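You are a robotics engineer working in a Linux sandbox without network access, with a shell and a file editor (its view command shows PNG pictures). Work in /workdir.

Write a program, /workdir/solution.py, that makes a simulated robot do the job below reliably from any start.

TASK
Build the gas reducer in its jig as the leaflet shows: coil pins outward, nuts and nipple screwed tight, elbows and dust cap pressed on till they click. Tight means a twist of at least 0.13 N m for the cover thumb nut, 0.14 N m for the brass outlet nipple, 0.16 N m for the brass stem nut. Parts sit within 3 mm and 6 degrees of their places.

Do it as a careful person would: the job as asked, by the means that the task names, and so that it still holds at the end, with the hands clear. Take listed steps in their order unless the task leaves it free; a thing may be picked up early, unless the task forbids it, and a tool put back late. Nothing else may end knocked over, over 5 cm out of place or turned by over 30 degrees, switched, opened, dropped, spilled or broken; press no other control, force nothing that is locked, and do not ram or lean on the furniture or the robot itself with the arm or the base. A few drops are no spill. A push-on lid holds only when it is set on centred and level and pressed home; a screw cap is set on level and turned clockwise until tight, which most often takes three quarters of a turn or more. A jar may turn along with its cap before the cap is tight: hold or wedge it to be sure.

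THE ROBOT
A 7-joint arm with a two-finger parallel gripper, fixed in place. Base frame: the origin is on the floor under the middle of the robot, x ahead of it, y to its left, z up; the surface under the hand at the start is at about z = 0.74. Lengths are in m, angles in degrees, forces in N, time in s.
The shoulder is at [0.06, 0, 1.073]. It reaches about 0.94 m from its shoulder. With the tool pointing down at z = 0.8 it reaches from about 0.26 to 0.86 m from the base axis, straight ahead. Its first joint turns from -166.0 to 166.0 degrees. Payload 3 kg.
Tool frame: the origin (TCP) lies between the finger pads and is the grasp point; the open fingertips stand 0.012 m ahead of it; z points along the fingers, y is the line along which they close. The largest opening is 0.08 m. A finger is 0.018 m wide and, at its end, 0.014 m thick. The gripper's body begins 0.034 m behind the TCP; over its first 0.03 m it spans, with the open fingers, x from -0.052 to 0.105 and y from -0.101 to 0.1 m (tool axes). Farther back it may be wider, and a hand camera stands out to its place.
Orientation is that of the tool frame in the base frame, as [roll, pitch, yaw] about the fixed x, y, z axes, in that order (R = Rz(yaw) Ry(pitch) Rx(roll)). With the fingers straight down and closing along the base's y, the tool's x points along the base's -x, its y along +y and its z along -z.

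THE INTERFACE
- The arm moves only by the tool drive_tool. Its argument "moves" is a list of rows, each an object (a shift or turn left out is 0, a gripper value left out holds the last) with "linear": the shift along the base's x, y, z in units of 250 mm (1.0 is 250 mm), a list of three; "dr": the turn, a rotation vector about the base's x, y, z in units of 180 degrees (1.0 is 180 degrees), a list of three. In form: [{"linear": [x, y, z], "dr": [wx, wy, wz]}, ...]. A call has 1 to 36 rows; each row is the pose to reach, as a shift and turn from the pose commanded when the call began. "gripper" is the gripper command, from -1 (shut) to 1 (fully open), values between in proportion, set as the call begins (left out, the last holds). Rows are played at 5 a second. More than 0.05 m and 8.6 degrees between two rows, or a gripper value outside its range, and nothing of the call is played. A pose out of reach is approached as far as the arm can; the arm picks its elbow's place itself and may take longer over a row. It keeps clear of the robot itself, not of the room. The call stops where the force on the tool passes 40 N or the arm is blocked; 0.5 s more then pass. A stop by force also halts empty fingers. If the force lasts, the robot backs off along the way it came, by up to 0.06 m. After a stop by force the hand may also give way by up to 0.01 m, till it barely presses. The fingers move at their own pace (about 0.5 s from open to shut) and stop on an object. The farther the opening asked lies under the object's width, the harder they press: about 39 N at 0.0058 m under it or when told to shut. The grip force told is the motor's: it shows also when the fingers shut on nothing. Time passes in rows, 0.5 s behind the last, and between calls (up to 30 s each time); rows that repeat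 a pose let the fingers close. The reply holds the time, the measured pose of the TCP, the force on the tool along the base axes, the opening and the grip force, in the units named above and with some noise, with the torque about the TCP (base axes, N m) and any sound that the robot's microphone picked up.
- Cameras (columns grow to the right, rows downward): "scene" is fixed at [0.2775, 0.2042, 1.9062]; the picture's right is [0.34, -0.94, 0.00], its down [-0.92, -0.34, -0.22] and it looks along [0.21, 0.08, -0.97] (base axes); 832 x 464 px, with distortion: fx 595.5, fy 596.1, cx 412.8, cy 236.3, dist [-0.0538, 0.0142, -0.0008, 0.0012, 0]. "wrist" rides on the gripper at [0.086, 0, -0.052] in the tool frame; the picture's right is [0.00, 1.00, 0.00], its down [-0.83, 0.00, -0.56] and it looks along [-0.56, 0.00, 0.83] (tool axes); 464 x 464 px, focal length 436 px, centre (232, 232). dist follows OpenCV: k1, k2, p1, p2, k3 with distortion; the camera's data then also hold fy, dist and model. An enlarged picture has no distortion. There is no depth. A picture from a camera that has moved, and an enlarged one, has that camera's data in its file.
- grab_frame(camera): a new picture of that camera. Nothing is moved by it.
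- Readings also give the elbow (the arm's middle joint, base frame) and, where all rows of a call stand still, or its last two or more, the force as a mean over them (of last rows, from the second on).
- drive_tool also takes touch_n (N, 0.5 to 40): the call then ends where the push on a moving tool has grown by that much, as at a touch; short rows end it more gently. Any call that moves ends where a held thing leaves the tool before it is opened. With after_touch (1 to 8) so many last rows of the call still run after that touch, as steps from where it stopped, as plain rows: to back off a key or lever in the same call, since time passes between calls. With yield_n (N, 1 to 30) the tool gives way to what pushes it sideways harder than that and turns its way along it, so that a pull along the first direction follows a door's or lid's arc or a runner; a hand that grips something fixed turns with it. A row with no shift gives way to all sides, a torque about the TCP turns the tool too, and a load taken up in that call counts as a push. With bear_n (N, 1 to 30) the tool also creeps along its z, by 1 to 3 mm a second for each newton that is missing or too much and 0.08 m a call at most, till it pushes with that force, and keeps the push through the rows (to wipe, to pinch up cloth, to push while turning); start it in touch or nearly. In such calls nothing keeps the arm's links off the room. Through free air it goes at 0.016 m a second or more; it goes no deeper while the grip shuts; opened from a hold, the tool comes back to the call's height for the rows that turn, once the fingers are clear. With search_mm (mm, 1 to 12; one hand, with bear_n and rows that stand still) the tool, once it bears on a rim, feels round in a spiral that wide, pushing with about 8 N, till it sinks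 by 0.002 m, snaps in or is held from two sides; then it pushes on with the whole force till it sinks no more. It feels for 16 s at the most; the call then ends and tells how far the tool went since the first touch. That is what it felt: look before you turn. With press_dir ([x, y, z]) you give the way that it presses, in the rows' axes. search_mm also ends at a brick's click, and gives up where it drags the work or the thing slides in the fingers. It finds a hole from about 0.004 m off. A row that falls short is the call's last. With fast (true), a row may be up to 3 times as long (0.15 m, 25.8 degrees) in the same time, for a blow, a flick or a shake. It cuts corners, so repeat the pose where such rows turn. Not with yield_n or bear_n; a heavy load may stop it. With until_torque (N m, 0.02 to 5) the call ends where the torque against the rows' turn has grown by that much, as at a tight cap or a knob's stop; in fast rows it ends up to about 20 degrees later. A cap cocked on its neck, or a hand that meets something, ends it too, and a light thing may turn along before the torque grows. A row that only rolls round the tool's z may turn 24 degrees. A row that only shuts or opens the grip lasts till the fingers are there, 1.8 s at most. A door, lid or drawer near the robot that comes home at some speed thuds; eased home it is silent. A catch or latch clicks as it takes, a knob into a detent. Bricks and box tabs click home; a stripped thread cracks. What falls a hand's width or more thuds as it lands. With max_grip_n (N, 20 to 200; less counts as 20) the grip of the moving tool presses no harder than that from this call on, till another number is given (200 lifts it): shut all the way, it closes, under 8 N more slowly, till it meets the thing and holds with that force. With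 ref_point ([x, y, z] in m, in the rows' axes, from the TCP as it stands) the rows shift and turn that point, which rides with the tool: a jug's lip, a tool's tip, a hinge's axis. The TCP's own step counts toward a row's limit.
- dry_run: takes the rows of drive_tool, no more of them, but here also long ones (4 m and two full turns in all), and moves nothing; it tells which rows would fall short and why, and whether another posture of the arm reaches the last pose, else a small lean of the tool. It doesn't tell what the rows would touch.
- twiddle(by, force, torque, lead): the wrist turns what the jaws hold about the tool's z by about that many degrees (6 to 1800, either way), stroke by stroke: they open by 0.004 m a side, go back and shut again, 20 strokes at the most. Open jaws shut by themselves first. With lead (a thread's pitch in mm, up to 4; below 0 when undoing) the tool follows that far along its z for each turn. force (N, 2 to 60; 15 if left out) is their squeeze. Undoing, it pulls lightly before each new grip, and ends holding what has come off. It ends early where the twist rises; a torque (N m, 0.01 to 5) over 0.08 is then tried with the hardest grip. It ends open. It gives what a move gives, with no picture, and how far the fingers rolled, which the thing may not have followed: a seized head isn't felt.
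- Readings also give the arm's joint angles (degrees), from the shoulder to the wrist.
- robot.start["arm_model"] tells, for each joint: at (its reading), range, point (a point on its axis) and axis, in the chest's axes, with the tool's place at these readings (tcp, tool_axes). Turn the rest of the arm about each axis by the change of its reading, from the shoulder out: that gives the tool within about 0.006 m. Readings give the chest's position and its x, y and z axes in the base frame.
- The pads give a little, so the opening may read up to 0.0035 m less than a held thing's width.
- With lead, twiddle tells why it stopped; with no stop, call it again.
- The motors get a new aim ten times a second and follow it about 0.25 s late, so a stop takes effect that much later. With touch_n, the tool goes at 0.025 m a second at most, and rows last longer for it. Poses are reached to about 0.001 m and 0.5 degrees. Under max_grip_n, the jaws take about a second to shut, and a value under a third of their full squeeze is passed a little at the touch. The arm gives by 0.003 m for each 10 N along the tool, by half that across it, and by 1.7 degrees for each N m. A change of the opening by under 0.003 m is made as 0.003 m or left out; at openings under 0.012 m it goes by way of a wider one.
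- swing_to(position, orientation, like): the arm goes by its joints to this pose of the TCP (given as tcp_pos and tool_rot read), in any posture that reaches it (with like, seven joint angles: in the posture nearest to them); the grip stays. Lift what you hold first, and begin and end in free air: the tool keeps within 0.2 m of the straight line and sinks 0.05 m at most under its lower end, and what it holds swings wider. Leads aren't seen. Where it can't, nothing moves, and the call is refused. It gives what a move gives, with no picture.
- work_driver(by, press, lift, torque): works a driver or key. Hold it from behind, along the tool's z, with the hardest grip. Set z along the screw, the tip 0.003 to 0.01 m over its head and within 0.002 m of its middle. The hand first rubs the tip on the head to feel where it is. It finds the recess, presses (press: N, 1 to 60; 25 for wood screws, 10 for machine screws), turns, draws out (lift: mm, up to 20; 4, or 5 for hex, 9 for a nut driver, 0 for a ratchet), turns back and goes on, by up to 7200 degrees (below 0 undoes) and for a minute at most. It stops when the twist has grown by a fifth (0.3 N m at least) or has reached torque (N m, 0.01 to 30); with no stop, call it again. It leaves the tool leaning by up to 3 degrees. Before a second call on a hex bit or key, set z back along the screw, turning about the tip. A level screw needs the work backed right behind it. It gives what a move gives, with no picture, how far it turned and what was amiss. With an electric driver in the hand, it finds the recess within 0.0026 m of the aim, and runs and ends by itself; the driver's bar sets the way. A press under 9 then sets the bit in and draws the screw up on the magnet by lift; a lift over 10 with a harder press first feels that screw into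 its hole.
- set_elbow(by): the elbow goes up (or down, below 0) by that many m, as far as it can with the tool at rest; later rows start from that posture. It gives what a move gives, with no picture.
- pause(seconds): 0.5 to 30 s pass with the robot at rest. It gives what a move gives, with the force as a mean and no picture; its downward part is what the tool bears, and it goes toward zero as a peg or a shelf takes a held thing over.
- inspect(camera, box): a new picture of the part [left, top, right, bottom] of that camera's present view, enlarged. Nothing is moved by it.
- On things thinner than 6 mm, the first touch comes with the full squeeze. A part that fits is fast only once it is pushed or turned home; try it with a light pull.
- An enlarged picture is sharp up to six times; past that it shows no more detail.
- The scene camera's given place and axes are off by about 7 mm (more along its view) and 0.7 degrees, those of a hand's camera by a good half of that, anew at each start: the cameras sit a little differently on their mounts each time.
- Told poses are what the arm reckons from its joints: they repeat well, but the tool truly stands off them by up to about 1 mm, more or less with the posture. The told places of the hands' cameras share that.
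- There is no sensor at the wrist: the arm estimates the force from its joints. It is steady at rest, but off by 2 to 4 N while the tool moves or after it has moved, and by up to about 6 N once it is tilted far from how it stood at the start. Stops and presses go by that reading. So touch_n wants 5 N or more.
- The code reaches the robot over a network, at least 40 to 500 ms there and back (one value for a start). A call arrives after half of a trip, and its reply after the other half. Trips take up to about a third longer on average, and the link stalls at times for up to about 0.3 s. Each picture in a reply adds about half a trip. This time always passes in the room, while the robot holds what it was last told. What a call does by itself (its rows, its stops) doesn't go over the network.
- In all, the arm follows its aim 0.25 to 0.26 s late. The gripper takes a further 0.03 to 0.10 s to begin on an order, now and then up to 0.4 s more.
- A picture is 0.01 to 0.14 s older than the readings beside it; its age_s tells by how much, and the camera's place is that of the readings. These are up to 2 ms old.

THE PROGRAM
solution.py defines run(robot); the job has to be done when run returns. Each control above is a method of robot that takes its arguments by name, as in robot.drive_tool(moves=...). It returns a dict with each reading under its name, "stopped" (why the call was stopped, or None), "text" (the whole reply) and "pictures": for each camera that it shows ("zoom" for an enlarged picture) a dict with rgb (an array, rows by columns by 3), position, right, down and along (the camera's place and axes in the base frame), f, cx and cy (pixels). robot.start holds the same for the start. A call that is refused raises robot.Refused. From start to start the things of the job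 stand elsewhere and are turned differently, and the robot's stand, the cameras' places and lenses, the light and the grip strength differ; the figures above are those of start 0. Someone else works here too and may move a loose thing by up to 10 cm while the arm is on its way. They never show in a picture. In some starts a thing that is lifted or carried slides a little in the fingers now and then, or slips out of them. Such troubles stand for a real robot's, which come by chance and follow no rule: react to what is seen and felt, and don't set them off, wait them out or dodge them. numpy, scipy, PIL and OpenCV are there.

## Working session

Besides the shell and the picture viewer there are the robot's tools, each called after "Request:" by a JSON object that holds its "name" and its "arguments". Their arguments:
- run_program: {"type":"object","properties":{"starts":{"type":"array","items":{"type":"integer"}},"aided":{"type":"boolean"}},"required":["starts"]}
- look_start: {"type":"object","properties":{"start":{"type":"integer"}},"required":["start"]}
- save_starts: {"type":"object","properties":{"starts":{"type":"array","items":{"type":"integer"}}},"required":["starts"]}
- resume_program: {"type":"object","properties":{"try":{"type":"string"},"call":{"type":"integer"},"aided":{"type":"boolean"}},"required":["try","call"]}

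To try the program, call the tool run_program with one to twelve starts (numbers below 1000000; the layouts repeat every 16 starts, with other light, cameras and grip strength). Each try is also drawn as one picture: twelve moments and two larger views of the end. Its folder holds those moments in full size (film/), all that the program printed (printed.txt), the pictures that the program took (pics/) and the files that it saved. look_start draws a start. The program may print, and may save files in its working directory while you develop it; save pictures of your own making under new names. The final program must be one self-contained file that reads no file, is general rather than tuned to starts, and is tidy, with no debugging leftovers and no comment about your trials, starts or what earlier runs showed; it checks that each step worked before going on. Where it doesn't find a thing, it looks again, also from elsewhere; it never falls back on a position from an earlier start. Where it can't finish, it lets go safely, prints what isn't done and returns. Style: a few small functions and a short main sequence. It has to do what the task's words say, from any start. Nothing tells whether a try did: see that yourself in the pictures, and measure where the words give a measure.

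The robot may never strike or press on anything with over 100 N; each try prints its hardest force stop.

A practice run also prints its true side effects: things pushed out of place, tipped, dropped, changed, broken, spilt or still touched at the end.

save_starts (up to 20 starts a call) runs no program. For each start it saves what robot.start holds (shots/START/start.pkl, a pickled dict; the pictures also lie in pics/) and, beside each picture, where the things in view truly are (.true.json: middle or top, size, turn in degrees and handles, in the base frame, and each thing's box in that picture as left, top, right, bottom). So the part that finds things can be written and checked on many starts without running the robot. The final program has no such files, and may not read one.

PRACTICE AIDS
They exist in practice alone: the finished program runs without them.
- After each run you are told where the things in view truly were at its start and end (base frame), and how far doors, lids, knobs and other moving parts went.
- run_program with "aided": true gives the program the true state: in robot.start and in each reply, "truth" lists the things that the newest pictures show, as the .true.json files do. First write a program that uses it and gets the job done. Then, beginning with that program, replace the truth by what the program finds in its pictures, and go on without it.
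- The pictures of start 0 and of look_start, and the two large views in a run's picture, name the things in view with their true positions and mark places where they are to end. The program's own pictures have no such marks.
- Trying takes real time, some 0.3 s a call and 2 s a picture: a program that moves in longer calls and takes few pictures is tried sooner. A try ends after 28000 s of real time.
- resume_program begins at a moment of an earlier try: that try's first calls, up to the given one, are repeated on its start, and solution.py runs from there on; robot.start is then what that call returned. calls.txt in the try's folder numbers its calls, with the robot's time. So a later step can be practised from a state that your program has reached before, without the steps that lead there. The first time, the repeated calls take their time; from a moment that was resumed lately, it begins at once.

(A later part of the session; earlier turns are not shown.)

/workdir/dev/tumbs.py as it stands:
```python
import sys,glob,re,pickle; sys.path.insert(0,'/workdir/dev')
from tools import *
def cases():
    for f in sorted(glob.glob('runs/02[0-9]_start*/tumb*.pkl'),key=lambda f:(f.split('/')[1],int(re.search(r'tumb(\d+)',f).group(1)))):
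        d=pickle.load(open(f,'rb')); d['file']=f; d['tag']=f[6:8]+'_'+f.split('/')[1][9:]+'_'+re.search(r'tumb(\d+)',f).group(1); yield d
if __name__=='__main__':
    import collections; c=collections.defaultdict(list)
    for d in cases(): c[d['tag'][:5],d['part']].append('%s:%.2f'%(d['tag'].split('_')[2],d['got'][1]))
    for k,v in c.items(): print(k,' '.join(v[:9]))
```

```bash
cd /workdir; cat src/h_work.py; cat dev/hooks.py dev/cfg.py dev/exp24.py dev/exp21.py
```

```text
# ---------------------------------------------------------------- handling parts

@dataclass
class Step:
    """A part and its place in the jig. The fingers bring it to `stop` over that place, or to `slack` at the least.

    Then it is pressed with a force, or screwed down to a twist; `flats` is where the tool grips its hexagon.
    """
    part: Part
    place: np.ndarray
    stop: float = 0.0
    slack: float = 2.5
    press: float = 0.0
    twist: float = 0.0
    pitch: float = 1.0
    flats: float = 0.0

    @property
    def fast(self):
        return bool(self.press or self.twist)


def free_spots(bench, relief, count=2):
    """Places in easy reach that have the most room around them."""
    free = grown(bench.top(), -5) & (relief.heights[::CELL, ::CELL] < bench.level + 1)
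    distance = norm(np.moveaxis(np.indices(CHART), 0, -1) * CELL - 1200 - SHOULDER[:2], axis=2)
    room = np.minimum(CELL * cv2.distanceTransform(np.uint8(free), cv2.DIST_L2, 3), 130) - np.maximum(abs(distance - 540) - 110, 0)
    for _ in range(count):
        cell = np.unravel_index((room - abs(distance - 540) / 20).argmax(), CHART)
        cv2.circle(room, cell[::-1], 25, -999, -1)
        yield shift(*chart_point(cell)[:2], bench.level)


def plan(bench, thing, goal, lean):
    """The next carry for a thing, or None, and whether it ends at the goal rather than at a place to take it from anew."""
    part, relief, rack = thing.part, bench.relief(thing), bench.fixtures[RACK]

    def turned(places, rests):
        return [pose for place in places for yaw in range(0, 360, 15) for rest in rests
                if relief.clearance(pose := place @ turn(z=yaw) @ rest, part.points) > -13]

    def in_reach(way):
        return bench.arm.reaches([way.tool, way.end()])

    def via(places, count, targets, lean):
        """The easiest pair of carries, to one of these places and on to one of the targets, among the first so many."""
        pairs = [(way, next(carries(Thing(part, way.target), targets, relief, lean), None))
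                 for way in itertools.islice(carries(thing, places, relief, 56), count)]
        pairs = sorted((pair for pair in pairs if pair[1]), key=lambda pair: pair[0].effort + pair[1].effort)
        return next((pair for pair in pairs[:8] if in_reach(pair[0])), (None, None))

    if way := next(filter(in_reach, itertools.islice(carries(thing, part.variants(goal), relief, lean), 8)), None):
        return way, True
    spots, upright = list(free_spots(bench, relief)), thing.pose[2, 2] > 0.9
    stands = turned([rack @ hole for hole in part.holes], [np.eye(4)])
    if upright and part is not ELBOW or not part.holes:
        stands = turned(spots if upright else spots + [rack @ flat for flat in RACK_FLATS], part.rests[:1])
    way, _ = via(stands, 8, part.variants(goal), lean)
    if not way or way.effort > 16:
        sides = turned(spots, [rest for rest in part.rests if abs(rest[2, 2]) < 0.9])
        detour, after = via([side for side in sides if norm(side - thing.pose) > 5], 48, stands, 56)
        easiest = next(carries(thing, stands, relief, 56)).effort if way else np.inf
        way = detour if detour and after.effort + 2 < easiest else way
    return way, False


def squeezed(tool, points, reach=11.0, tip=14.0):
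    """Those of these points, in the tool's axes, that lie between the pads or within such reach of their middle."""
    points = apply(inv(tool), points)
    return points[(abs(points[:, 0]) < reach) & (abs(points[:, 1]) < 55) & (points[:, 2] < tip)]


def rough_grasp(bench, thing):
    """Any grasp that holds a thing, however it lies: good enough to bring it to a better place."""
    points, relief, ways = apply(thing.pose, thing.part.shape.skin(1.2 + thing.part.radius // 50)), bench.relief(), []
    for anchor, yaw, (pitch, roll, aside) in zip(DICE.choice(points, 9000), DICE.uniform(0, 360, 9000), DICE.normal(size=(9000, 3))):
        tool = shift(*anchor) @ downward(yaw, 25 * pitch, 4 * roll ** 3) @ shift(4 * aside, 0, -3)
        across = np.append(squeezed(tool, points)[:, 1], 0)
        if (width := np.ptp(across)) > 70 or (effort := strain(tool)) > 20:
            continue
        tool = tool @ shift(y=across.min() + width / 2)
        tool = lifted(tool, hand_points(opening(width)), relief, 1 if thing.part.height > 3 else -0.7)
        inner = squeezed(tool, points, 7, 11)
        if len(inner) and (held := np.ptp(inner[:, 1])) > 5 and (slant := np.ptp(squeezed(tool, points)[:, 1]) - held) < 3:
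            depth = max(inner[side * inner[:, 1] > (side * inner[:, 1]).max() - 0.7, 2].min() for side in (-1, 1))
            doubt = slant + max(depth - 4, 0) / 2 + norm(tool[:2, 3] - points.mean(0)[:2]) / 10 + width / 25 + abs(roll) ** 3 / 2
            if doubt < 11:
                ways.append(Carry(effort + doubt + abs(pitch), tool, inv(tool) @ thing.pose, width, None))
    return next((way for way in sorted(ways)[:12] if bench.arm.reaches([way.tool])), None)


def slide_out(bench, thing):
    """Sets the shut fingertips on a thing that they cannot get round, and draws it into the open."""
    def crowding(step):
        around = thing.middle() + step + np.vstack([ring(radius, 0, 24) for radius in (10, 18, 26, 34, 42)])
        return np.clip(relief.heights[relief.cells(around)] - points[:, 2].min(), 0, 30).mean()

    arm, points, hand, relief, ways = bench.arm, thing.points(), hand_points(0), bench.relief(thing), []
    here, top = relief.plus(points), points[points[:, 2] > points[:, 2].max() - 1]
    blocked = min(relief.clearance(np.eye(4), points[::5]), 0) - 3
    steps = [step for length in (12, 25, 40) for step in ring(length, 0, 16)
             if all(relief.clearance(shift(*k * step), points[::5]) > blocked for k in (0.25, 0.5, 0.75, 1))]
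    for step in sorted(steps, key=crowding)[:4]:
        for anchor, (yaw, pitch, x, y) in zip(DICE.choice(top, 800), DICE.uniform(-1, 1, (800, 4))):
            tool = lifted(shift(*anchor) @ downward(180 * yaw, 35 * pitch) @ shift(6 * x, 11 * y, -8), hand, here, 0)
            spare = min(relief.clearance(shift(*k * step) @ tool, hand) for k in (0, 0.3, 0.6, 1))
            if spare > 1 and here.clearance(tool, fingers(0).skin(3)) < 0.2 and strain(tool) < 20:
                ways.append((crowding(step) + strain(tool) + 3 * norm([pitch, x, y]) - min(spare, 4), tool, step))
    if not ways:
        raise Trouble(f'the hand cannot get at the {thing.part.name}')
    _, tool, step = min(ways, key=lambda way: way[0])
    bench.look_from(raised(tool, 40))
    arm.grip(0)
    arm.go(raised(tool, 10))
    arm.feel(raised(tool, -4))
    arm.drive([arm.aim] * 4 + arm.path([shift(*step) @ arm.aim], 2.6), bear_n=9, press_dir=[0, 0, -1])
    arm.go(raised(arm.aim, 40))


def hover(bench, tool, part):
    """Brings the open hand to where the camera sees the part that the tool would hold at this pose."""
    bench.look_from(tool @ shift(z=-30 - part.radius))


def pick(bench, thing, way):
    """Looks closely at a thing and takes it, unless it lies otherwise than was planned for."""
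    arm, part, before = bench.arm, thing.part, thing.pose
    hover(bench, way.tool, part)
    seen = settle(arm.view(thing.middle(), part.radius + 10), thing, 6, bench.hiding(thing).around(thing.middle(), 200))
    if seen.match < min(0.25, 0.45 * thing.match):
        raise Trouble(f'the {part.name} is not where it was')
    thing.pose = seen.pose
    moved = part.like(thing.pose, before) @ inv(before)
    if norm(turn_of(moved)) > 15:
        return False
    tool = moved @ way.tool
    arm.go(raised(tool, max(part.height, 20)), gap=opening(way.width), rest=0)
    if arm.feel(tool) > 3.5:
        raise Trouble(f'the fingers met something on the way to the {part.name}')
    thing.held = inv(arm.pose) @ thing.pose
    arm.grip(0)
    if not arm.holding or way.target is not None and not -5 < arm.gap - way.width < 2:
        raise Trouble(f'the fingers missed the {part.name}')
    return True


def lower(bench, thing, target, slack):
    """Lines the held thing up over its target and lowers it; returns whether it came to within `slack` of that."""
    arm, part = bench.arm, thing.part
    thing.pose = arm.pose @ thing.held
    seen = bench.inspect(thing)
    if seen.match < 0.22:
        raise Trouble(f'the {part.name} does not lie in the fingers as it should')
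    thing.held = inv(arm.pose) @ seen.pose
    tool = part.like(target, seen.pose) @ inv(thing.held)
    arm.go(raised(tool, (arm.pose - tool)[2, 3] - 3))
    arm.feel(raised(tool, -0.5))
    if (arm.pose - tool)[2, 3] > slack:
        arm.drive([arm.aim] * 3, bear_n=8, search_mm=3, press_dir=[0, 0, -1])
    thing.pose = arm.pose @ thing.held
    return (arm.pose - tool)[2, 3] < slack


def bring(bench, thing, way, slack):
    """Carries the held thing to its target."""
    relief, body = bench.relief(thing), np.vstack([thing.part.points * (k, k, 1) for k in (1, 0.6, 0.1)])
    above = 8 - relief.clearance(way.target, body)
    bench.arm.go(*route(bench.arm, raised(way.end(), above), relief, apply(thing.held, body)))
    for _ in range(3):
        if lower(bench, thing, way.target, slack):
            return
        bench.arm.go(raised(bench.arm.aim, above - (thing.pose - way.target)[2, 3]))
    raise Trouble(f'the {thing.part.name} does not go in')


def let_go(bench, thing):
    """Opens the fingers and lifts them clear of the thing; leaning ones may be under some of it and open wider."""
    arm, gap = bench.arm, bench.arm.gap + 9
    if arm.holding and thing.held is not None and thing.part.radius < 40 and arm.pose[2, 2] > -0.85:
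        gap = max(gap, 2 * abs(apply(thing.held, thing.part.points)[:, 1]).max() + 4)
    thing.held = None
    arm.grip(min(gap, 80) if arm.holding else max(arm.gap, 20))
    arm.go(raised(arm.aim, thing.part.height + 12), rest=0)


def misfit(bench, step, pose):
    """How far a part with this pose is from its place, as a share of what is allowed."""
    part, place = step.part, bench.fixtures[JIG] @ step.place
    off = inv(place) @ part.like(pose, place)
    turned = angle(off[:3, 2], UP) if step.twist else norm(turn_of(off))
    return max(norm(apply(off, part.middle) - part.middle) / 2.7, turned / 5)


def seated(bench, thing, step, tool):
    """Looks from the tool's side and two others whether a thing sits in its place; notes that, or where else it is."""
    thing.pose = thing.part.like(bench.fixtures[JIG] @ step.place, thing.pose)
    portrait, centre = bench.track(thing), shift(*thing.middle())
    sides = sorted((centre @ downward(leaning(tool)[0] + a) for a in (60, -60, 120, -120, 180)), key=strain)
    for side in [tool] + sides[:2]:
        hover(bench, side, thing.part)
        seen = bench.inspect(thing)
        if seen.match > 0.25 and misfit(bench, step, seen.pose) < 1:
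            thing.fitted, bench.portraits[JIG] = True, portrait
            return True
    if seen.match < 0.3 or thing.fitted:
        raise Trouble(f'the {thing.part.name} does not sit as it should')
    thing.pose = seen.pose
    return False


def set_aside(bench, thing):
    """Puts the held thing down on a free place, as near to one of its rests as the hand can bring it."""
    def cost(tool):
        tilt = angle((tool @ thing.held)[:3, 2], UP)
        fall = apply(tool, load)[:, 2].min() - bench.level
        return strain(tool) + fall / 2 + tilt / 30 + min(abs(tilt - angle(rest[:3, 2], UP)) for rest in thing.part.rests) / 4

    arm, relief = bench.arm, bench.relief(thing)
    load, middle = apply(thing.held, thing.part.shape.skin(2.2)), apply(thing.held, thing.part.middle)
    tools = [spot @ downward(*way) @ shift(*-middle) for spot in free_spots(bench, relief)
             for way in itertools.product(range(0, 360, 30), PITCHES, (0, -12, 12, -25, 25))]
    tool = min((raised(tool, -relief.clearance(tool, np.vstack([load, hand_points(opening(arm.gap))]))) for tool in tools), key=cost)
    arm.go(*route(arm, raised(tool, 25), relief, load))
    arm.feel(raised(tool, -1))


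def free_hand(bench, thing):
    """Puts the thing down if it is in the fingers and lifts them clear; returns where it left them."""
    arm = bench.arm
    if arm.holding and thing.held is not None and not thing.fitted:
        with contextlib.suppress(Trouble):
            arm.relax()
            set_aside(bench, thing)
    place = thing.middle() if thing.held is None else apply(arm.pose @ thing.held, thing.part.middle)
    with contextlib.suppress(Trouble):
        let_go(bench, thing)
    arm.relax()
    return place


def start_over(bench, thing):
    """Frees the hand, forgets where the thing was and looks for it there."""
    count, places = len(bench.loose(thing.part)), [free_hand(bench, thing), thing.middle()]
    bench.forget(thing)
    bench.search(thing.part, count, places)


def press_home(arm, step, clicks):
    """Presses the held part down till a click has been heard."""
    for force in (step.press, 30, 30):
        arm.drive([arm.aim] * 12, bear_n=force)
        if arm.clicks > clicks:
            return
    raise Trouble(f'the {step.part.name} does not click home')


def spin_down(arm, step):
    """Spins the part down its thread; returns whether its twist was felt at the wrist."""
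    for force in (15, 15, 15, 60):
        arm.read(arm.robot.twiddle(by=1800, force=force, torque=step.twist, lead=step.pitch))
        if 'torque asked for' in arm.stopped:
            return True
    return False


def tighten(bench, step):
    """A last slow stroke with the hardest grip, on the flats if the part has any, till it holds or the pads slide."""
    arm, jig = bench.arm, bench.fixtures[JIG]
    tool = min((shift(*arm.aim[:3, 3]) @ downward(heading(jig[:3, 0]) + a) for a in (95, -85)), key=strain)
    arm.go(tool, gap=max(arm.gap, 28))
    if step.flats:
        arm.feel(raised(tool, (jig @ step.place)[2, 3] + step.flats - tool[2, 3]))
    arm.grip(0)
    arm.drive([arm.aim @ turn(z=a) for a in np.arange(1.5, 25, 1.5)], until_torque=0.35)


def install(bench, thing, step, way):
    """Puts the held thing into its place, makes it fast and looks whether it sits there; returns whether it does."""
    arm, clicks = bench.arm, bench.arm.clicks
    bring(bench, thing, way, step.slack - step.stop)
    tool, seen = arm.aim, inv(thing.held)
    if step.fast and angle(seen[:3, 2], -UP) > 6 or step.twist and norm(seen[:2, 3]) > 2.5:
        raise Trouble(f'the {thing.part.name} has slid in the fingers')
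    if step.press:
        press_home(arm, step, clicks)
    thing.fitted = step.fast
    if step.twist:
        if not spin_down(arm, step):
            print(f'The fingers slide on the {thing.part.name} before its twist is felt; it is as tight as they can make it.')
        tighten(bench, step)
    let_go(bench, thing)
    arm.relax()
    return seated(bench, thing, step, tool)


def advance(bench, thing, step, rough):
    """Carries a thing once, into its place or to where it can be taken better; returns whether it is fitted."""
    part, goal = thing.part, raised(bench.fixtures[JIG] @ step.place, step.stop)
    fell_in = not (step.fast or rough) and misfit(bench, step, thing.pose) < 2
    if fell_in and seated(bench, thing, step, shift(*thing.middle()) @ downward(azimuth(goal))):
        return True
    if part.holes and thing.pose[2, 2] < 0.9:
        bench.check_rack()
    way, final = (None, False) if rough else plan(bench, thing, goal, 3 if step.fast else 25)
    if not (way := way or rough_grasp(bench, thing)):
        slide_out(bench, thing)
    elif not pick(bench, thing, way):
        return False
    if final:
        return install(bench, thing, step, way)
    if not way or way.target is None:
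        start_over(bench, thing)
    else:
        bring(bench, thing, way, 3)
        let_go(bench, thing)
        thing.pose = part.like(way.target, thing.pose)
        bench.arm.relax()
    return False


def fit_part(bench, step):
    """Finds the step's part and works on it till it is seen in its place."""
    part, thing, troubles = step.part, None, 0
    for _ in range(14):
        if thing not in bench.things:
            if not (things := bench.search(part)):
                raise Trouble(f'no {part.name} is to be found')
            thing = sorted(things, key=lambda thing: -thing.match)[troubles // 2 % len(things)]
        try:
            if advance(bench, thing, step, troubles == 3):
                return
            troubles += troubles == 3
        except Trouble as trouble:
            if thing.fitted:
                raise
            print(f'Trying again, since {trouble}.')
            troubles += 1
            if thing in bench.things:
                start_over(bench, thing)
            bench.track()
    raise Trouble(f'the {part.name} cannot be fitted')


STEPS = [Step(NARROW_SPRING, shift(30, 0, 24)), Step(SEAT, shift(-32, 0, 24.8)), Step(LEVER, shift(z=42)),
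         Step(GASKET, shift(z=56), 5.7, 10), Step(DIAPHRAGM, shift(z=57.5)), Step(WIDE_SPRING, shift(z=60.2)),
         Step(COVER, shift(z=59), slack=3.5), *(Step(THUMB_NUT, shift(x, y, 63), 4, 8.5, twist=0.2) for x, y in STUDS),
         Step(STRAINER, shift(94, 0, 32), 3, 12), Step(COPPER_WASHER, shift(0, -98, 46), 2, 6),
         Step(CAP, shift(94, 0, 42.2), slack=4, press=25), Step(NIPPLE, shift(0, -98, 35.2) @ turn(z=11), 4, 11, twist=0.21, pitch=1.5, flats=29.5),
         *(Step(ELBOW, shift(x, -98, 32) @ turn(z=-90), 2, 8, press=25) for x in (-46, 46)),
         Step(COIL, shift(-102, 0, 46)), Step(STEEL_WASHER, shift(-102, 0, 85), 2, 6),
         Step(STEM_NUT, shift(-102, 0, 86.8), 4, 9, twist=0.24)]


def run(robot):
    bench, steps = Bench(Arm(robot)), list(STEPS)
    try:
        bench.survey()
        while steps:
            fit_part(bench, steps[0])
            steps.pop(0)
        print('The gas reducer is built.')
    except (Trouble, robot.Refused) as trouble:
        print(f'Stopped, since {trouble}. Not fitted: {", ".join(step.part.name for step in steps)}.')
    with contextlib.suppress(Trouble, robot.Refused):
        for thing in bench.things:
            if thing.held is not None:
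                free_hand(bench, thing)
        bench.arm.go(raised(bench.arm.aim, 80), gap=80)


# ======== dev hooks
import pickle, time
np.set_printoptions(precision=2, suppress=True, linewidth=200)
_n=[0]; PICS=[]; LOUD=[True]
def _overlay(view,shape,pose,im,col):
    seen=inv(view.pose)@pose
    p,t=view.visible(shape,seen)
    if len(p):
      for u in view.pixels(apply(seen,p)): cv2.circle(im,tuple(np.round(u*8).astype(int)),8,col,-1,cv2.LINE_AA,3)
def _shot(view,shape,pose,others,text):
    _n[0]+=1
    im=np.clip(view.rgb[...,::-1]*1.3,0,255).astype(np.uint8)
    if shape is not None: _overlay(view,shape+others.plain().at(inv(pose)),pose,im,(0,255,255))
    cv2.putText(im,text,(3,456),0,.6,(255,255,255),2); cv2.imwrite(f'm{_n[0]:03d}.jpg',im); return f'm{_n[0]}'
_measure=measure
def measure(view,shape,pose,frame,spread,others=Shape()):
    out,m=_measure(view,shape,pose,frame,spread,others)
    LAST.append((view,(out@inv(pose)@frame-frame)[:3,3],round(m,2))); del LAST[:-9]
    if LOUD[0]:
        D=inv(frame)@out@inv(pose)@frame
        print('  ',_shot(view,shape,out,others,f'{m:.2f}'),'d',D[:3,3],turn_of(D),'match',round(m,2))
    return out,m
_recognise=Bench.recognise; RECS=[]
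def _rec(self,centre,radius):
    LOUD[0]=False; t0=time.process_time(); before=list(self.things)
    t=_recognise(self,centre,radius); LOUD[0]=True
    v=View(PICS[-1],self.arm.correction)
    if not hasattr(self,'surveyed'): RECS.append(dict(pic=PICS[-1],centre=centre,radius=radius,things=[(x.part.name,x.pose) for x in before],pose=self.arm.pose,gap=self.arm.gap,green=self.green,top=np.packbits(self.bare),got=t and (t.part.name,t.pose,t.match)))
    m=_shot(v,t and t.part.shape,t and t.pose,Shape(),f'{t.part.name} {t.match:.2f}' if t else 'none')
    print(' rec',m,np.round(centre[:2]),round(radius),t and (t.part.name,round(t.match,2),'tilt',round(angle(t.pose[:3,2],(0,0,1)))),round(time.process_time()-t0,1))
    return t
Bench.recognise=_rec
_fit=fit
def fit(sights,spread,*a):
    x,m=_fit(sights,spread,*a)
    if len(spread)==12: print('calib',x,m); pickle.dump([s[0].picture for s in sights],open('calib.pkl','wb'))
    return x,m
class Spy:
    def __init__(s,r): s.r=r; s.start=r.start; s.Refused=r.Refused; s.n=0; s.t=0
    def __getattr__(s,name):
        def call(**k):
            r=getattr(s.r,name)(**k); s.n+=1; s.last=r
            if name in('inspect','grab_frame'): PICS[:]=PICS[-2:]+list(r['pictures'].values())
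            elif name=='dry_run':
                if 'every row is in reach' not in r['text']: print('    dry',r['text'][:300].replace('\n',' | '))
            else:
                s.t=r['time']
                extra=[l for l in r['text'].split('\n') if l.split(':')[0] not in('time','tcp_pos','tool_rot','contact_force','wrist_torque','finger_gap','gripper_force','joint angles','elbow',"joints allow a turn about the tool's z of",'chest position','chest axes','mean force')]
                extra=list(dict.fromkeys(extra)); o={a:(round(float(b),2) if isinstance(b,float) else b) for a,b in k.items() if a!='moves'}
                extra=[e for e in extra if not e.startswith('stops so far')]
                if extra or (o and (list(o)!=['gripper'] or o['gripper']==-1)) or VERBOSE: print(f'    #{s.n}',name[:5],o,'t',r['time'],np.array(r['tcp_pos'])*1000,'F',r['contact_force'],'gap',round(r['finger_gap']*1000,1),r['gripper_force'],'j',np.round(r['joint angles']).astype(int),' | '.join(e.replace('the force on the tool changed by as much as was asked; the commanded pose now lies on the row\'s line, as far along as the tool got','TOUCH')[:260] for e in extra))
            return r
        return call
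VERBOSE=False
def state(b):
    return dict(fix={n:b.fixtures.get(s) for n,s in (('JIG',JIG),('RACK',RACK),('LEAFLET',LEAFLET),('GASKET_REST',GASKET_REST))},things=[(t.part.name,t.pose,t.match,t.fitted) for t in b.things],corr=b.arm.correction,mount=b.arm.mount,level=b.level,green=b.green,bare=b.bare,clutter=b.clutter,pose=b.arm.pose,joints=b.arm.joints)
def quiet(f):
    def run(robot):
        import sys,io,traceback
        out=sys.stdout; log=open('log.txt','w',buffering=1); sys.stdout=log; t0=time.time(); robot=Spy(robot)
        try: f(robot)
        except Exception: traceback.print_exc(file=log); print(traceback.format_exc()[-300:],file=out)
        finally: print('END real',round(time.time()-t0),'cpu',round(time.process_time()),'robot',robot.t,'MB',__import__('resource').getrusage(0).ru_maxrss//1024); sys.stdout=out; log.close()
    return run
_plan=plan
def plan(bench,thing,goal,lean):
    t0=time.process_time(); way,final=_plan(bench,thing,goal,lean)
    print('== plan',thing.part.name,final,'t',bench.arm.robot.t,'#',bench.arm.robot.n,'at',thing.middle().round(),'tilt',round(angle(thing.pose[:3,2],(0,0,1))),*(('tool',leaning(way.tool).round(),'->',way.target[:3,3].round(),leaning(way.end()).round(),'w',way.width,'e %.1f cpu %.1f'%(way.effort,time.process_time()-t0)) if way else ('NO WAY',)))
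    pickle.dump(dict(state=state(bench)),open(f'state{bench.arm.robot.n}.pkl','wb')) if SAVE else 0
    return way,final
SAVE=True
_rough=rough_grasp
def rough_grasp(bench,thing):
    t0=time.process_time(); way=_rough(bench,thing); print('== rough',*((leaning(way.tool).round(),'w %.0f e %.1f'%(way.width,way.effort)) if way else ('NONE',)),'cpu %.0f'%(time.process_time()-t0)); return way
_slide=slide_out
def slide_out(bench,thing):
    print('== slide',thing.part.name,thing.middle().round()); _slide(bench,thing); print('  slid to',bench.arm.pose[:3,3].round())
_tighten=tighten
def tighten(bench,step):
    arm=bench.arm; a0=leaning(arm.pose)[0]; print('  tighten from yaw',round(a0,1),'jig',round(heading(bench.fixtures[JIG][:3,0]),1),'z',round(arm.pose[2,3]-bench.level,1)); _tighten(bench,step)
    print('  tightened yaw',round(leaning(arm.pose)[0],1),'torque',arm.robot.last['wrist_torque'],'grip',arm.robot.last['gripper_force'],'gap',round(arm.gap,1),arm.stopped)
_lower=lower
def lower(bench,thing,target,*a):
    ok=_lower(bench,thing,target,*a); print('  lowered',ok,'off',(thing.pose-target)[:3,3].round(1),'z',round(thing.pose[2,3]-bench.level,1)); return ok
_inspect=Bench.inspect; LAST=[]
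def _ins(self,thing):
    LOUD[0]=False; LAST.clear(); seen=_inspect(self,thing); LOUD[0]=True
    v=LAST[-1][0]; A=self.arm.pose; L=thing.part.like(seen.pose,thing.pose)
    m=_shot(v,thing.part.shape,seen.pose,self.hiding(thing).around(thing.middle(),200),f'{seen.match:.2f}')
    print('  ',m,'hand' if thing.held is not None else 'check','d',((seen.middle()-thing.middle())@A[:3,:3]).round(1),(turn_of(L@inv(thing.pose))@A[:3,:3]).round(1),'drift',(LAST[0][1]@A[:3,:3]).round(1),'matches',np.array([x[2] for x in LAST]))
    return seen
Bench.inspect=_ins
_settle=settle
def settle(view,thing,reach,others):
    loud=LOUD[0]; LOUD[0]=False; seen=_settle(view,thing,reach,others); LOUD[0]=loud
    if loud: print('  ',_shot(view,thing.part.shape,seen.pose,others,f'{seen.match:.2f}'),'look d',(seen.middle()-thing.middle()).round(1),'match %.2f'%seen.match)
    return seen
_survey=Bench.survey
def _sv(b):
    keep=[]; _c=b.chart
    def chart(v): keep.append(v.picture); return _c(v)
    b.chart=chart
    try: _survey(b)
    finally: pickle.dump(dict(state=state(b),recs=RECS,views=keep),open('survey.pkl','wb')); b.chart=_c; b.surveyed=True; RECS.clear(); keep.clear()
    print('survey',b.arm.robot.t,'missing',[p.name for p in PARTS if len(b.loose(p))<sum(s.part is p for s in STEPS)],'extra',[(p.name,[round(t.match,2) for t in b.loose(p)]) for p in PARTS if len(b.loose(p))>sum(s.part is p for s in STEPS)],'weak',[(t.part.name,round(t.match,2)) for t in b.things if t.match<.35])
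Bench.survey=_sv
run=quiet(run)
_tumbled=tumbled
def tumbled(view,part,ground,green):
    LOUD[0]=False; t0=time.process_time(); t=_tumbled(view,part,ground,green); LOUD[0]=True
    print('  ',_shot(view,part.shape if t.match else None,t.pose,Shape(),f'{part.name} {t.match:.2f}'),'tumbled',ground.round(),'->',t.middle().round(),'tilt',round(angle(t.pose[:3,2],(0,0,1))),'match %.2f cpu %.1f'%(t.match,time.process_time()-t0))
    pickle.dump(dict(pic=view.picture,corr=view.correction,part=part.name,ground=ground,green=green,got=(t.pose,t.match)),open(f'tumb{_n[0]}.pkl','wb'))
    return t
_changes=changes
def changes(view,before,region,size):
    out=list(_changes(view,before,region,size)); _n[0]+=1
    im=np.hstack([view.rgb[...,::-1],before.rgb[...,::-1]]).copy()
    for p in out: cv2.circle(im,p,int(size),(0,255,255),1)
    cv2.imwrite(f'm{_n[0]:03d}.jpg',im); print(f'   m{_n[0]} changes',out)
    pickle.dump(dict(pic=view.picture,before=before.picture,corr=view.correction,region=region,size=size),open(f'chg{_n[0]}.pkl','wb'))
    return out
_second=Bench.second_look
def _sl(self,thing,first):
    t=_second(self,thing,first); v=View(PICS[-1],self.arm.correction)
    print('  ',_shot(v,t.part.shape,t.pose,Shape(),f'{t.match:.2f}'),'second look',t.middle().round(),'tilt',round(angle(t.pose[:3,2],(0,0,1))),'match %.2f'%t.match); return t
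Bench.second_look=_sl
SEED=3; LIMIT=1300; TODO=[(2,3,4,5,6,12,17,18,11,7),(12,17,18,0,1,2,3,4,6,19)]
import os,re
def number():
    m=re.search(r'start(\d+)',os.getcwd()); return int(m.group(1)) if m else -1
DROPS=[0]; RNG=np.random.default_rng(number()+SEED)
_bring=bring
def bring(bench,thing,way,slack):
    if DROPS[0]<=0: return _bring(bench,thing,way,slack)
    DROPS[0]-=1; arm=bench.arm
    relief, body = bench.relief(thing), thing.part.points
    poses=arm.path(route(arm,raised(way.end(),8-relief.clearance(way.target,body)),relief,apply(thing.held,body)),25)
    z0=arm.pose[2,3]; k=int(RNG.integers(2,min(13,max(3,len(poses)-1))))
    arm.drive(poses[:k])
    if arm.pose[2,3]-z0>45:
        y,p,r=leaning(arm.aim); by=25 if thing.part.radius<50 else 10
        arm.go(shift(*arm.aim[:3,3])@downward(y,p+RNG.uniform(-by,by),r+RNG.uniform(-by,by)/2))
    print('DROP',thing.part.name,'at',arm.pose[:3,3].round(),'in jig',apply(inv(bench.fixtures[JIG]),arm.pose[:3,3]).round())
    arm.grip(80)
    raise Trouble('injected slip')
_install=install
def install(bench,thing,step,way):
    if step.twist and DROPS[0]<=0:
        set_aside(bench,thing); thing.pose=bench.arm.pose@thing.held; let_go(bench,thing); return True
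    return _install(bench,thing,step,way)
def run(robot):
    n=number(); bench=Bench(Arm(robot)); bench.survey()
    for i in TODO[n%len(TODO)]:
        DROPS[0]=1; step=STEPS[i]
        if robot.t>LIMIT: break
        try: fit_part(bench,step); print('DONE',step.part.name,robot.t)
        except Trouble as t:
            print('FAILED',step.part.name,t)
            bench.arm.go(raised(bench.arm.aim,80),gap=80)
    bench.arm.go(raised(bench.arm.aim,80),gap=80)
run=quiet(run)
def run(robot):
    bench=Bench(Arm(robot)); bench.survey()
    for step in STEPS:
        try: fit_part(bench,step); print('DONE',step.part.name,robot.t)
        except Trouble as t:
            print('FAILED',step.part.name,t)
            bench.arm.go(raised(bench.arm.aim,80),gap=80)
    bench.arm.go(raised(bench.arm.aim,80),gap=80)
run=quiet(run)
```

```bash
cd /workdir; cat dev/tools.py dev/tumbtest.py dev/rec.py dev/drops.py; ls runs | tail -30
```

```text
import sys,pickle; sys.path.insert(0,'/workdir/dev')
from lib import *
from sheet import sheet
def mosaic_view(path,n=4,corr=np.eye(4)):
    d=pickle.load(open(path,'rb')); t=d['tiles']; c=dict(t[n+1]); c['cx']=c['cy']=232*n
    c['rgb']=np.vstack([np.hstack([t[j*n+i]['rgb'] for i in range(n)]) for j in range(n)]); return View(c,corr)
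def overlay(view,shape,seen,s=1,gain=1.3,im=None,col=(0,255,255)):
    if im is None:
        im=np.clip(view.rgb[...,::-1]*gain,0,255).astype(np.uint8); im=cv2.resize(im,None,fx=s,fy=s,interpolation=cv2.INTER_CUBIC)
    p,t=view.visible(shape,seen)
    if len(p):
      for u in view.pixels(apply(seen,p)): cv2.circle(im,tuple(np.round(((u+.5)*s-.5)*8).astype(int)),9,col,-1,cv2.LINE_AA,3)
    return im
def dimfit(views,make,D,seen,spread,widths,free=None,sig=1.0,x0=None):
    """make(D)->shape (or list per view); seen(i,x)->pose in camera."""
    keys=[k for k in D if free is None or k in free]; D0=dict(D); n=len(spread)
    x=np.zeros(n+len(keys)); 
    if x0 is not None: x[:n]=x0
    prior=np.diag(1/np.square(list(spread)+[sig]*len(keys)))
    cur=lambda x:{**D0,**{k:D0[k]+x[n+j] for j,k in enumerate(keys)}}
    for width in widths:
        terms=[]; shapes=[make(cur(x+d)) for d in 1e-3*np.eye(len(x))[n:]]; shape=make(cur(x))
        for i,v in enumerate(views):
            S=seen(i,x[:n]); eye=inv(S)[:3,3]; P,T=shape.edges(eye)
            m=edge_marks(v,shape,S,2.5*width)
            if not m: continue
            pts,pix,nor,off,w,sc=m
            keep=v.shows(v.pixels(apply(S,P))); keep[keep]=~shape.hides(P[keep],eye)
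            mv=[v.pixels(apply(seen(i,x[:n]+d),pts))-pix for d in 1e-3*np.eye(n)]
            for sh in shapes:
                Q=sh.edges(eye)[0]
                mv.append(v.pixels(apply(S,Q[keep]))-pix if len(Q)==len(P) else 0*pix)
            terms.append((np.einsum('kni,ni->nk',mv,nor)/1e-3,off,w,max(.7,width*sc)))
        step=np.zeros(len(x))
        for _ in range(8):
            A,b,M=prior.copy(),-prior@x,[]
            for J,off,w,bl in terms:
                pull=w*np.exp(-.5*((off-(J@step)[:,None])/bl)**2); M.append(pull.max(1).mean())
                pull/=(pull.sum(1,keepdims=True)+.15)*(2*bl)**2
                A+=J.T@(J*pull.sum(1,keepdims=True)); b+=J.T@(pull*off).sum(1)
            step=np.linalg.solve(A,b)
        x=x+step
    print('match',np.round(M,2),'x',np.round(x[:n],2))
    sd=np.sqrt(np.diag(np.linalg.inv(A)))[n:]
    print(', '.join(f'{k}={v:.2f}'+('?' if k in keys and sd[keys.index(k)]>.1 else '') for k,v in cur(x).items()))
    return x[:n],cur(x)
class FakeArm:
    gap=80
def load_bench(S,arm=None):
    if arm is None:
        arm=Arm.__new__(Arm); arm.pose=arm.aim=S['pose']; arm.joints=S['joints']; arm.gap=80; arm.mount=S['mount']; arm.reaches=lambda s:True
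    arm.correction=S['corr']; b=Bench(arm); b.level,b.green,b.bare,b.clutter=S['level'],S['green'],S['bare'],S['clutter']
    b.fixtures={globals()[n]:p for n,p in S['fix'].items() if p is not None}
    b.things=[Thing(next(p for p in PARTS if p.name==n),*r) for n,*r in S['things']]
    return b
import json,glob,re
def run_pics(run):
    """call number -> picture dict"""
    calls=[int(l.split()[0]) for l in open(run+'/calls.txt') if 'inspect' in l or 'grab_frame' in l]
    files=sorted(f for f in glob.glob(run+'/pics/*.png') if not f.split('/')[-1].startswith('000_'))
    return dict(zip(calls,files))
def pic(f):
    d=json.load(open(f[:-4]+'.json')); d['rgb']=cv2.imread(f)[...,::-1].copy(); return d
def st(run,n): return pickle.load(open(f'{run}/state{n}.pkl','rb'))['state']
np.set_printoptions(precision=2,suppress=True,linewidth=200)
import sys,time; sys.path.insert(0,'/workdir/dev')
from tumbs import *
import lib
from multiprocessing import Pool
def one_(d):
    S=pickle.load(open('/'.join(d['file'].split('/')[:2])+'/survey.pkl','rb'))['state']
    v=View(d['pic'],d['corr']); part=next(p for p in PARTS if p.name==d['part']); t0=time.process_time()
    t=tumbled(v,part,d['ground'],S['green']); im=overlay(v,part.shape,inv(v.pose)@t.pose)
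    return im,'%s %.2f (%.2f) t%.0f z%.0f %.0fs'%(d['tag'][3:],t.match,d['got'][1],angle(t.pose[:3,2],UP),t.middle()[2],time.process_time()-t0)
if __name__=='__main__':
    want=sys.argv[1].split()
    L=[d for d in cases() if d['file'].split('/')[1][9:]+'_'+d['tag'].split('_')[2] in want]
    with Pool(2) as p: R=p.map(one_,L,1)
    sheet([r[0] for r in R],'/tmp/s.png',6,300,labels=[r[1] for r in R])
# replay recognitions offline: rec.py run_dir...
import sys,pickle,time; sys.path.insert(0,'/workdir/dev')
from tools import *
import lib
for path in sys.argv[1:]:
    d=pickle.load(open(path+'/survey.pkl','rb')); b=load_bench(d['state']); out=[]
    for n,r in enumerate(d['recs']):
        b.things=[Thing(next(p for p in PARTS if p.name==k),p) for k,p in r['things']]; b.arm.pose=r['pose']; b.green=r['green']
        b.arm.view=lambda c,rad:View(r['pic'],b.arm.correction)
        log=[]; _s=lib.settle
        def st(*a): t=_s(*a); log.append((t,t.match)); return t
        lib.settle=st; t0=time.time(); t=b.recognise(r['centre'],r['radius']); lib.settle=_s
        log.sort(key=lambda p:-p[0].match)
        print(n,round(r["radius"]),round(time.time()-t0,1),t and (t.part.name,round(angle(t.pose[:3,2],UP)),round(t.match,2)),' | '.join(f"{x.part.name} {angle(x.pose[:3,2],(0,0,1)):.0f} {x.match:.2f} ({m:.2f})" for x,m in log[:3]))
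import sys,re,itertools
short={'injected slip':'DROP','is not where it was':'gone','fingers missed':'miss','met something':'met','cannot get at':'noway','slipped out':'slip','does not go in':'notin','does not lie in':'lie','did not stay':'nostay','has slid':'slid','arm was stopped':'stop'}
for r in sys.argv[1:]:
    out=[]; ev=[]; first=None
    for i,l in enumerate(open(r+'/log.txt').read().split('\n')):
        if l.startswith('== plan') and first is None: first=i+1
        if l.startswith('== plan'): ev.append('P' if ' True ' in l else 'n' if 'NO WAY' in l else 'p')
        elif l.startswith('Trying'): ev.append(next((v for k,v in short.items() if k in l),l[18:50]))
        elif l.startswith(('DONE','FAILED')):
            e=' '.join(k+(str(n) if (n:=len(list(g)))>1 else '') for k,g in itertools.groupby(ev)); e=re.sub(r'((?:\S+ ){1,3}?)\1{2,}',r'(\1)* ',e)
            out.append((f'  L{first} {l[:70]}: {e}') if l.startswith('FAILED') or len(ev)>5 else None); ev=[]; first=None; 
        elif 'Error' in l: out.append(l[:150])
    print(r,len(out),'steps'); print('\n'.join(o for o in out if o))
022_start33
022_start35
022_start36
022_start39
022_start40
022_start42
022_start45
022_start47
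023_start22
023_start24
023_start30
023_start48
023_start49
023_start51
023_start52
023_start54
023_start55
023_start57
023_start58
023_start60
024_start64
024_start65
024_start66
024_start67
024_start68
024_start69
024_start70
024_start71
024_start74
024_start77
```

```bash
cd /workdir; cat dev/brief.py dev/sheet.py dev/sub.py; python3 dev/drops.py runs/024* 2>&1 | cut -c1-260 | head -90
```

```text
import sys,re
for r in sys.argv[1:]:
    L=open(r+'/log.txt').read().split('\n'); out=[]; last=''
    for l in L:
        if l.startswith('survey'): out.append(l[:150])
        elif l.startswith('== plan'): last=' '.join(l.split()[2:4])+' '+re.search(r'# \d+',l).group(0)
        elif l.startswith(('Trying','FAILED','Stopped','DROP','Looking','END','Traceback','The gas')) or 'Error' in l or 'Refused' in l: out.append(f'[{last}] '+l[:130])
        elif 'passed' in l and '40' in l or 'blocked' in l: out.append('   force '+l.strip()[:110])
    print('=====',r,'done',sum(l.startswith('DONE') for l in L)); print('\n'.join(out))
import sys,cv2,numpy as np
def sheet(files,out,cols=4,size=464,flip=False,labels=None):
    ims=[]
    for n,f in enumerate(files):
        im=cv2.imread(f) if isinstance(f,str) else f
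        if im is None: im=np.zeros((size,size,3),np.uint8)
        s=size/max(im.shape[:2]); im=cv2.resize(im,None,fx=s,fy=s,interpolation=cv2.INTER_AREA if s<1 else cv2.INTER_CUBIC)
        if flip: im=im[::-1,::-1]
        c=np.zeros((size,size,3),np.uint8); c[:im.shape[0],:im.shape[1]]=im[:size,:size]
        t=labels[n] if labels else (f.split('/')[-1][:-4] if isinstance(f,str) else str(n))
        cv2.putText(c,t,(3,14),0,.5,(0,255,255),1); ims.append(c)
    while len(ims)%cols: ims.append(np.zeros_like(ims[0]))
    cv2.imwrite(out,np.vstack([np.hstack(ims[i:i+cols]) for i in range(0,len(ims),cols)]))
if __name__=='__main__':
    sheet(sys.argv[4:],sys.argv[1],int(sys.argv[2]),int(sys.argv[3]))
def sub(path,old,new):
    path='/workdir/src/'+[f for f in __import__('os').listdir('/workdir/src') if f.startswith(path)][0]
    s=open(path).read(); assert s.count(old)==1,(path,old,s.count(old)); open(path,'w').write(s.replace(old,new))
def between(path,a,b,new):
    path='/workdir/src/'+[f for f in __import__('os').listdir('/workdir/src') if f.startswith(path)][0]
    s=open(path).read(); i=s.index(a); j=s.index(b,i) if b else len(s); open(path,'w').write(s[:i]+new+s[j:])
runs/024_start64 3 steps
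  L25 DONE lever 447.8: P DROP P2 notin P
  L100 FAILED diaphragm the diaphragm cannot be fitted: P DROP n miss n2 P notin met (P notin )* P notin
runs/024_start65 8 steps
  L193 DONE gasket 1298.4: P DROP P slip P miss P
runs/024_start66 1 steps
  L26 FAILED lever the lever cannot be fitted: P DROP P3 notin n miss2 n P lie P slip n P lie n P e the lever does not sit as it s P e the lever does not sit as it s
runs/024_start67 6 steps
  L43 DONE coil 859.1: P DROP n met p met p notin p P
  L224 FAILED lever the lever cannot be fitted: P DROP n7 P miss n P miss n2
runs/024_start68 7 steps
  L25 FAILED lever no lever is to be found: P DROP
  L143 DONE copper washer 1099.2: P DROP n noway n P
  L194 FAILED coil no coil is to be found: P DROP n gone
runs/024_start69 3 steps
  L26 FAILED copper washer the copper washer cannot be fitted: P DROP n noway n noway2 (n noway )* n noway
runs/024_start70 7 steps
  L185 FAILED coil the coil cannot be fitted: P DROP n p gone p gone2 p gone p met (p gone )* p met p gone p gone p gone
runs/024_start71 10 steps
  L103 DONE narrow spring 573.3: P DROP n gone p P
runs/024_start74 6 steps
  L25 DONE lever 621.0: P DROP P n P3 e the lever does not sit as it s P
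runs/024_start77 1 steps
  L25 FAILED copper washer the copper washer cannot be fitted: P DROP n noway n noway2 (n noway )* n noway
```

```bash
cd /workdir; sed -n 43,150p runs/024_start67/log.txt | cut -c1-190 | grep -v '^    #' | head -70; echo; sed -n 194,240p runs/024_start68/log.txt | cut -c1-190 | grep -v '^    #' | head -30; echo; sed -n 185,260p runs/024_start70/log.txt | cut -c1-190 | grep -v '^    #' | head -40
```

```text
== plan coil True t 275.0 # 115 at [574. 449. 759.] tilt 0 tool [32. -0. -0.] -> [353. 497. 785.] [-135.    0.   -0.] w 40 e 5.3 cpu 0.2
   m30 look d [-0.2  0.3  0. ] match 0.68
DROP coil at [571. 454. 901.] in jig [ 82. 125. 162.]
Trying again, since injected slip.
 rec m31 [488. 547.] 34 ('coil', 0.23, 'tilt', 90) 10.2
 rec m32 [469. 543.] 19 None 1.3
   m33 d [ 0.1  -0.06  0.  ] [-0.   -0.   -0.01] match 0.44
== plan coil False t 316.1 # 131 at [491. 529. 757.] tilt 90 NO WAY
== rough [27.  1. -0.] w 56 e 2.6 cpu 7
   m34 look d [-1.2 -4.   0. ] match 0.11
Trying again, since the fingers met something on the way to the coil.
 rec m35 [491. 542.] 33 ('coil', 0.3, 'tilt', 112) 9.7
 rec m36 [513. 568.] 9 None 1.6
 rec m37 [464. 536.] 6 None 0.1
   m38 d [-0.08 -0.11  0.  ] [ 0.   -0.    0.03] match 0.43
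== plan coil False t 359.1 # 146 at [495. 527. 762.] tilt 112 tool [69. -0. -1.] -> [700. -79. 757.] [ 75. -22.   0.] w 40 e 10.4 cpu 3.0
   m39 look d [-1.3  0.7 -0. ] match 0.25
Trying again, since the fingers met something on the way to the coil.
 rec m40 [491. 543.] 33 None 9.4
 rec m41 [491. 543.] 33 ('coil', 0.32, 'tilt', 110) 8.8
 rec m42 [465. 538.] 7 None 0.1
 rec m43 [513. 568.] 10 None 0.8
   m44 d [0.08 0.03 0.01] [ 0.   -0.   -0.01] match 0.43
== rough [67. 11. -0.] w 41 e 3.2 cpu 6
   m45 look d [0.3 2.  0. ] match 0.22
 rec m46 [705. -80.] 34 ('coil', 0.51, 'tilt', 90) 3.6
== plan coil False t 447.0 # 177 at [704. -78. 754.] tilt 90 tool [ 1. 36.  0.] -> [717. 184. 759.] [105. -54.  -0.] w 36 e 25.0 cpu 0.5
   m47 look d [ 0.1  0.9 -0. ] match 0.66
   m48 hand d [ 0.3 -0.5  0.4] [ 0.  -1.7  0. ] drift [-0.2  0.6 -0.3] matches [0.49 0.75 0.79 0.59]
  lowered False off [-1.9  3.6  8.5] z 28.5
   m49 hand d [-0.5  0.1 -0.6] [ 0.3 -3.8  0.1] drift [-0.3  0.3 -0.4] matches [0.43 0.66 0.71 0.66]
  lowered False off [-1.1  0.1  4.5] z 24.6
   m50 hand d [-5.2 -0.   0.9] [  0.6 -12.4   0.6] drift [-0.5  0.1 -0.6] matches [0.44 0.4  0.71 0.7 ]
  lowered False off [-0.   1.4  3.7] z 23.7
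Trying again, since the coil does not go in.
 rec m51 [715. -71.] 33 None 3.6
 rec m52 [716. -71.] 33 None 3.9
 rec m53 [130. 489.] 87 ('gasket', 0.69, 'tilt', 0) 4.3
 rec m54 [181. 373.] 12 ('thumb nut', 0.51, 'tilt', 0) 2.5
   m55 changes []
   m56 changes []
   m57 changes []
   m58 changes [(172, 388)]
   m59 tumbled [459. 497. 849.] -> [-6.  0. 20.] tilt 0 match 0.00 cpu 17.4
   m60 changes []
   m61 tumbled [720. -72. 739.] -> [699. -67. 788.] tilt 108 match 0.64 cpu 19.0
   m62 tumbled [699. -67. 776.] -> [710. -68. 759.] tilt 113 match 0.74 cpu 19.6
   m63 second look [710. -68. 759.] tilt 112 match 0.67
 rec m64 [715. -72.] 33 None 4.5
 rec m65 [499. 556.] 23 ('elbow', 0.39, 'tilt', 90) 5.4
 rec m66 [716. -71.] 33 ('coil', 0.22, 'tilt', 90) 4.2
 rec m67 [713. -52.] 21 ('strainer', 0.35, 'tilt', 77) 2.9
   m68 d [-0.08  0.13  0.  ] [ 0.   -0.    0.02] match 0.44
== plan coil False t 757.0 # 269 at [710. -75. 754.] tilt 90 tool [ 90. -36.   0.] -> [622. -12. 739.] [90. 54.  0.] w 36 e 9.0 cpu 0.5
   m69 look d [ 0.4  8.3 -0. ] match 0.14
   m70 hand d [-6.6 -0.6 -2.5] [  0.  -16.1   1.4] drift [-0. -0.  0.] matches [0.   0.18 0.15 0.41]
  lowered True off [ 5.4 -3.4  0.1] z 0.1
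== plan coil True t 807.5 # 284 at [622. -18. 759.] tilt 0 tool [-90.  12.   0.] -> [353. 497. 785.] [135.  12.  -0.] w 36 e 3.5 cpu 0.2
   m71 look d [ 4.8 -1.  -0. ] match 0.33
   m72 hand d [-0.1 -0.7 -0.1] [ 0.1 -0.9  0.5] drift [-0.2  0.7 -0.3] matches [0.46 0.51 0.51 0.52]
  lowered True off [-0.5  0.5  0.4] z 46.4
   m73 d [ 0.2  -0.19  0.  ] [-0.   -0.   -0.06] match 0.44
   m74 check d [-0.2 -0.3 -0.1] [ 0.7  0.2 -0.6] drift [-0.4  0.8 -0.3] matches [0.45 0.42 0.42 0.42]
DONE coil 859.1
== plan steel washer True t 859.1 # 303 at [598. 240. 769.] tilt 0 tool [75. -0.  0.] -> [353. 497. 826.] [75. -0. -0.] w 24 e 1.5 cpu 0.9
   m75 look d [0.4 0.3 0. ] match 0.78
DROP steel washer at [562. 303. 872.] in jig [183.  13. 133.]
Trying again, since injected slip.
 rec m76 [604.  82.] 15 None 3.3
 rec m77 [605.  84.] 14 ('valve seat', 0.37, 'tilt', 93) 3.2

== plan coil True t 1099.2 # 464 at [736. 367. 759.] tilt 0 tool [135.  -0.   0.] -> [457. 461. 785.] [45.  0. -0.] w 40 e 6.6 cpu 0.2
   m115 look d [0.4 0.7 0. ] match 0.76
DROP coil at [718. 360. 902.] in jig [154. 113. 163.]
Trying again, since injected slip.
 rec m116 [826. 350.] 28 ('coil', 0.4, 'tilt', 89) 3.6
   m117 d [0.14 0.   0.  ] [-0. -0. -0.] match 0.49
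== plan coil False t 1134.7 # 480 at [825. 350. 762.] tilt 89 NO WAY
== rough [-165.   32.   -0.] w 39 e 4.1 cpu 5
   m118 look d [1.7 2.7 0. ] match 0.05
Trying again, since the coil is not where it was.
 rec m119 [825. 348.] 28 None 1.0
 rec m120 [825. 348.] 28 None 1.0
 rec m121 [826. 349.] 28 None 0.9
   m122 changes [(130, 251), (164, 318), (103, 181)]
   m123 tumbled [739. 106. 763.] -> [-6.  0. 20.] tilt 0 match 0.00 cpu 20.4
   m124 tumbled [804. 153. 757.] -> [-6.  0. 20.] tilt 0 match 0.00 cpu 19.3
   m125 tumbled [652.  87. 849.] -> [-6.  0. 20.] tilt 0 match 0.00 cpu 20.4
   m126 changes []
   m127 tumbled [824. 350. 739.] -> [825. 357. 753.] tilt 90 match 0.58 cpu 20.6
   m128 tumbled [825. 357. 741.] -> [827. 358. 756.] tilt 90 match 0.72 cpu 20.0
   m129 second look [827. 358. 751.] tilt 90 match 0.54
 rec m130 [824. 347.] 28 None 0.9
 rec m131 [826. 349.] 28 None 1.1
 rec m132 [826. 349.] 28 None 1.0
 rec m133 [824. 348.] 28 None 0.9
   m134 d [-0.1  -0.14  0.  ] [ 0. -0.  0.] match 0.48
 rec m135 [825. 348.] 28 None 0.9
   m136 changes [(132, 252), (173, 315), (105, 182)]
   m137 tumbled [740. 105. 763.] -> [-6.  0. 20.] tilt 0 match 0.00 cpu 19.7
   m138 tumbled [798. 158. 757.] -> [-6.  0. 20.] tilt 0 match 0.00 cpu 18.0

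== plan coil True t 927.1 # 361 at [649. 464. 759.] tilt 0 tool [118.  -0.  -0.] -> [423. 496. 785.] [135.   0.   0.] w 36 e 1.2 cpu 0.2
   m96 look d [-0.3  0.5 -0. ] match 0.73
DROP coil at [628. 468. 897.] in jig [ 64. 125. 158.]
Trying again, since injected slip.
 rec m97 [679. 480.] 28 ('coil', 0.38, 'tilt', 90) 8.7
   m98 d [ 0.   -0.1   0.01] [-0.   -0.    0.02] match 0.45
== plan coil False t 972.7 # 377 at [678. 478. 754.] tilt 90 NO WAY
== rough [29. -9. -1.] w 39 e 2.6 cpu 7
   m99 look d [-1.5  0.6  0. ] match 0.60
 rec m100 [194. 530.] 79 None 1.3
 rec m101 [ 79. 654.] 32 ('coil', 0.6, 'tilt', 90) 3.6
== plan coil False t 1021.2 # 395 at [ 79. 648. 754.] tilt 90 tool [-179.  -36.   -0.] -> [783. 194. 759.] [120.  54.  -0.] w 36 e 9.4 cpu 0.6
   m102 look d [ 4.4  3.  -0. ] match 0.19
Trying again, since the coil is not where it was.
 rec m103 [194. 530.] 79 None 1.3
 rec m104 [ 79. 654.] 32 ('coil', 0.57, 'tilt', 90) 3.6
   m105 d [-0.21  0.    0.  ] [ 0.   -0.   -0.04] match 0.48
== plan coil False t 1058.3 # 408 at [ 79. 648. 754.] tilt 90 tool [-179.  -36.   -0.] -> [783. 194. 759.] [120.  54.  -0.] w 36 e 9.4 cpu 0.6
   m106 look d [4.9 3.  0. ] match 0.18
Trying again, since the coil is not where it was.
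 rec m107 [194. 530.] 79 None 1.2
 rec m108 [ 79. 652.] 33 ('coil', 0.59, 'tilt', 90) 3.4
   m109 d [ 0.11 -0.07  0.01] [-0.   -0.    0.02] match 0.46
== rough [180.   1.  -0.] w 36 e 1.9 cpu 9
   m110 look d [-0.2  1.4 -0. ] match 0.24
Trying again, since the coil is not where it was.
 rec m111 [193. 530.] 79 None 1.1
 rec m112 [ 79. 652.] 33 ('coil', 0.57, 'tilt', 90) 3.3
   m113 d [-0.15  0.18  0.01] [-0. -0. -0.] match 0.46
== plan coil False t 1131.0 # 433 at [ 79. 648. 754.] tilt 90 tool [-179.  -36.   -0.] -> [783. 194. 759.] [120.  54.  -0.] w 36 e 9.4 cpu 0.6
   m114 look d [ 4.   2.6 -0. ] match 0.18
Trying again, since the coil is not where it was.
 rec m115 [194. 529.] 79 None 1.2
 rec m116 [ 79. 654.] 32 ('coil', 0.56, 'tilt', 90) 3.5
   m117 d [ 0.04 -0.34  0.01] [-0.   -0.    0.01] match 0.46
== plan coil False t 1166.2 # 447 at [ 79. 648. 754.] tilt 90 tool [-179.   50.   -0.] -> [ 96. 650. 739.] [180. -40.   0.] w 36 e 9.0 cpu 0.6
   m118 look d [-1.2  2.4 -0. ] match 0.29
Trying again, since the fingers met something on the way to the coil.
 rec m119 [195. 529.] 79 None 1.2
 rec m120 [ 80. 652.] 33 ('coil', 0.55, 'tilt', 90) 3.2
```

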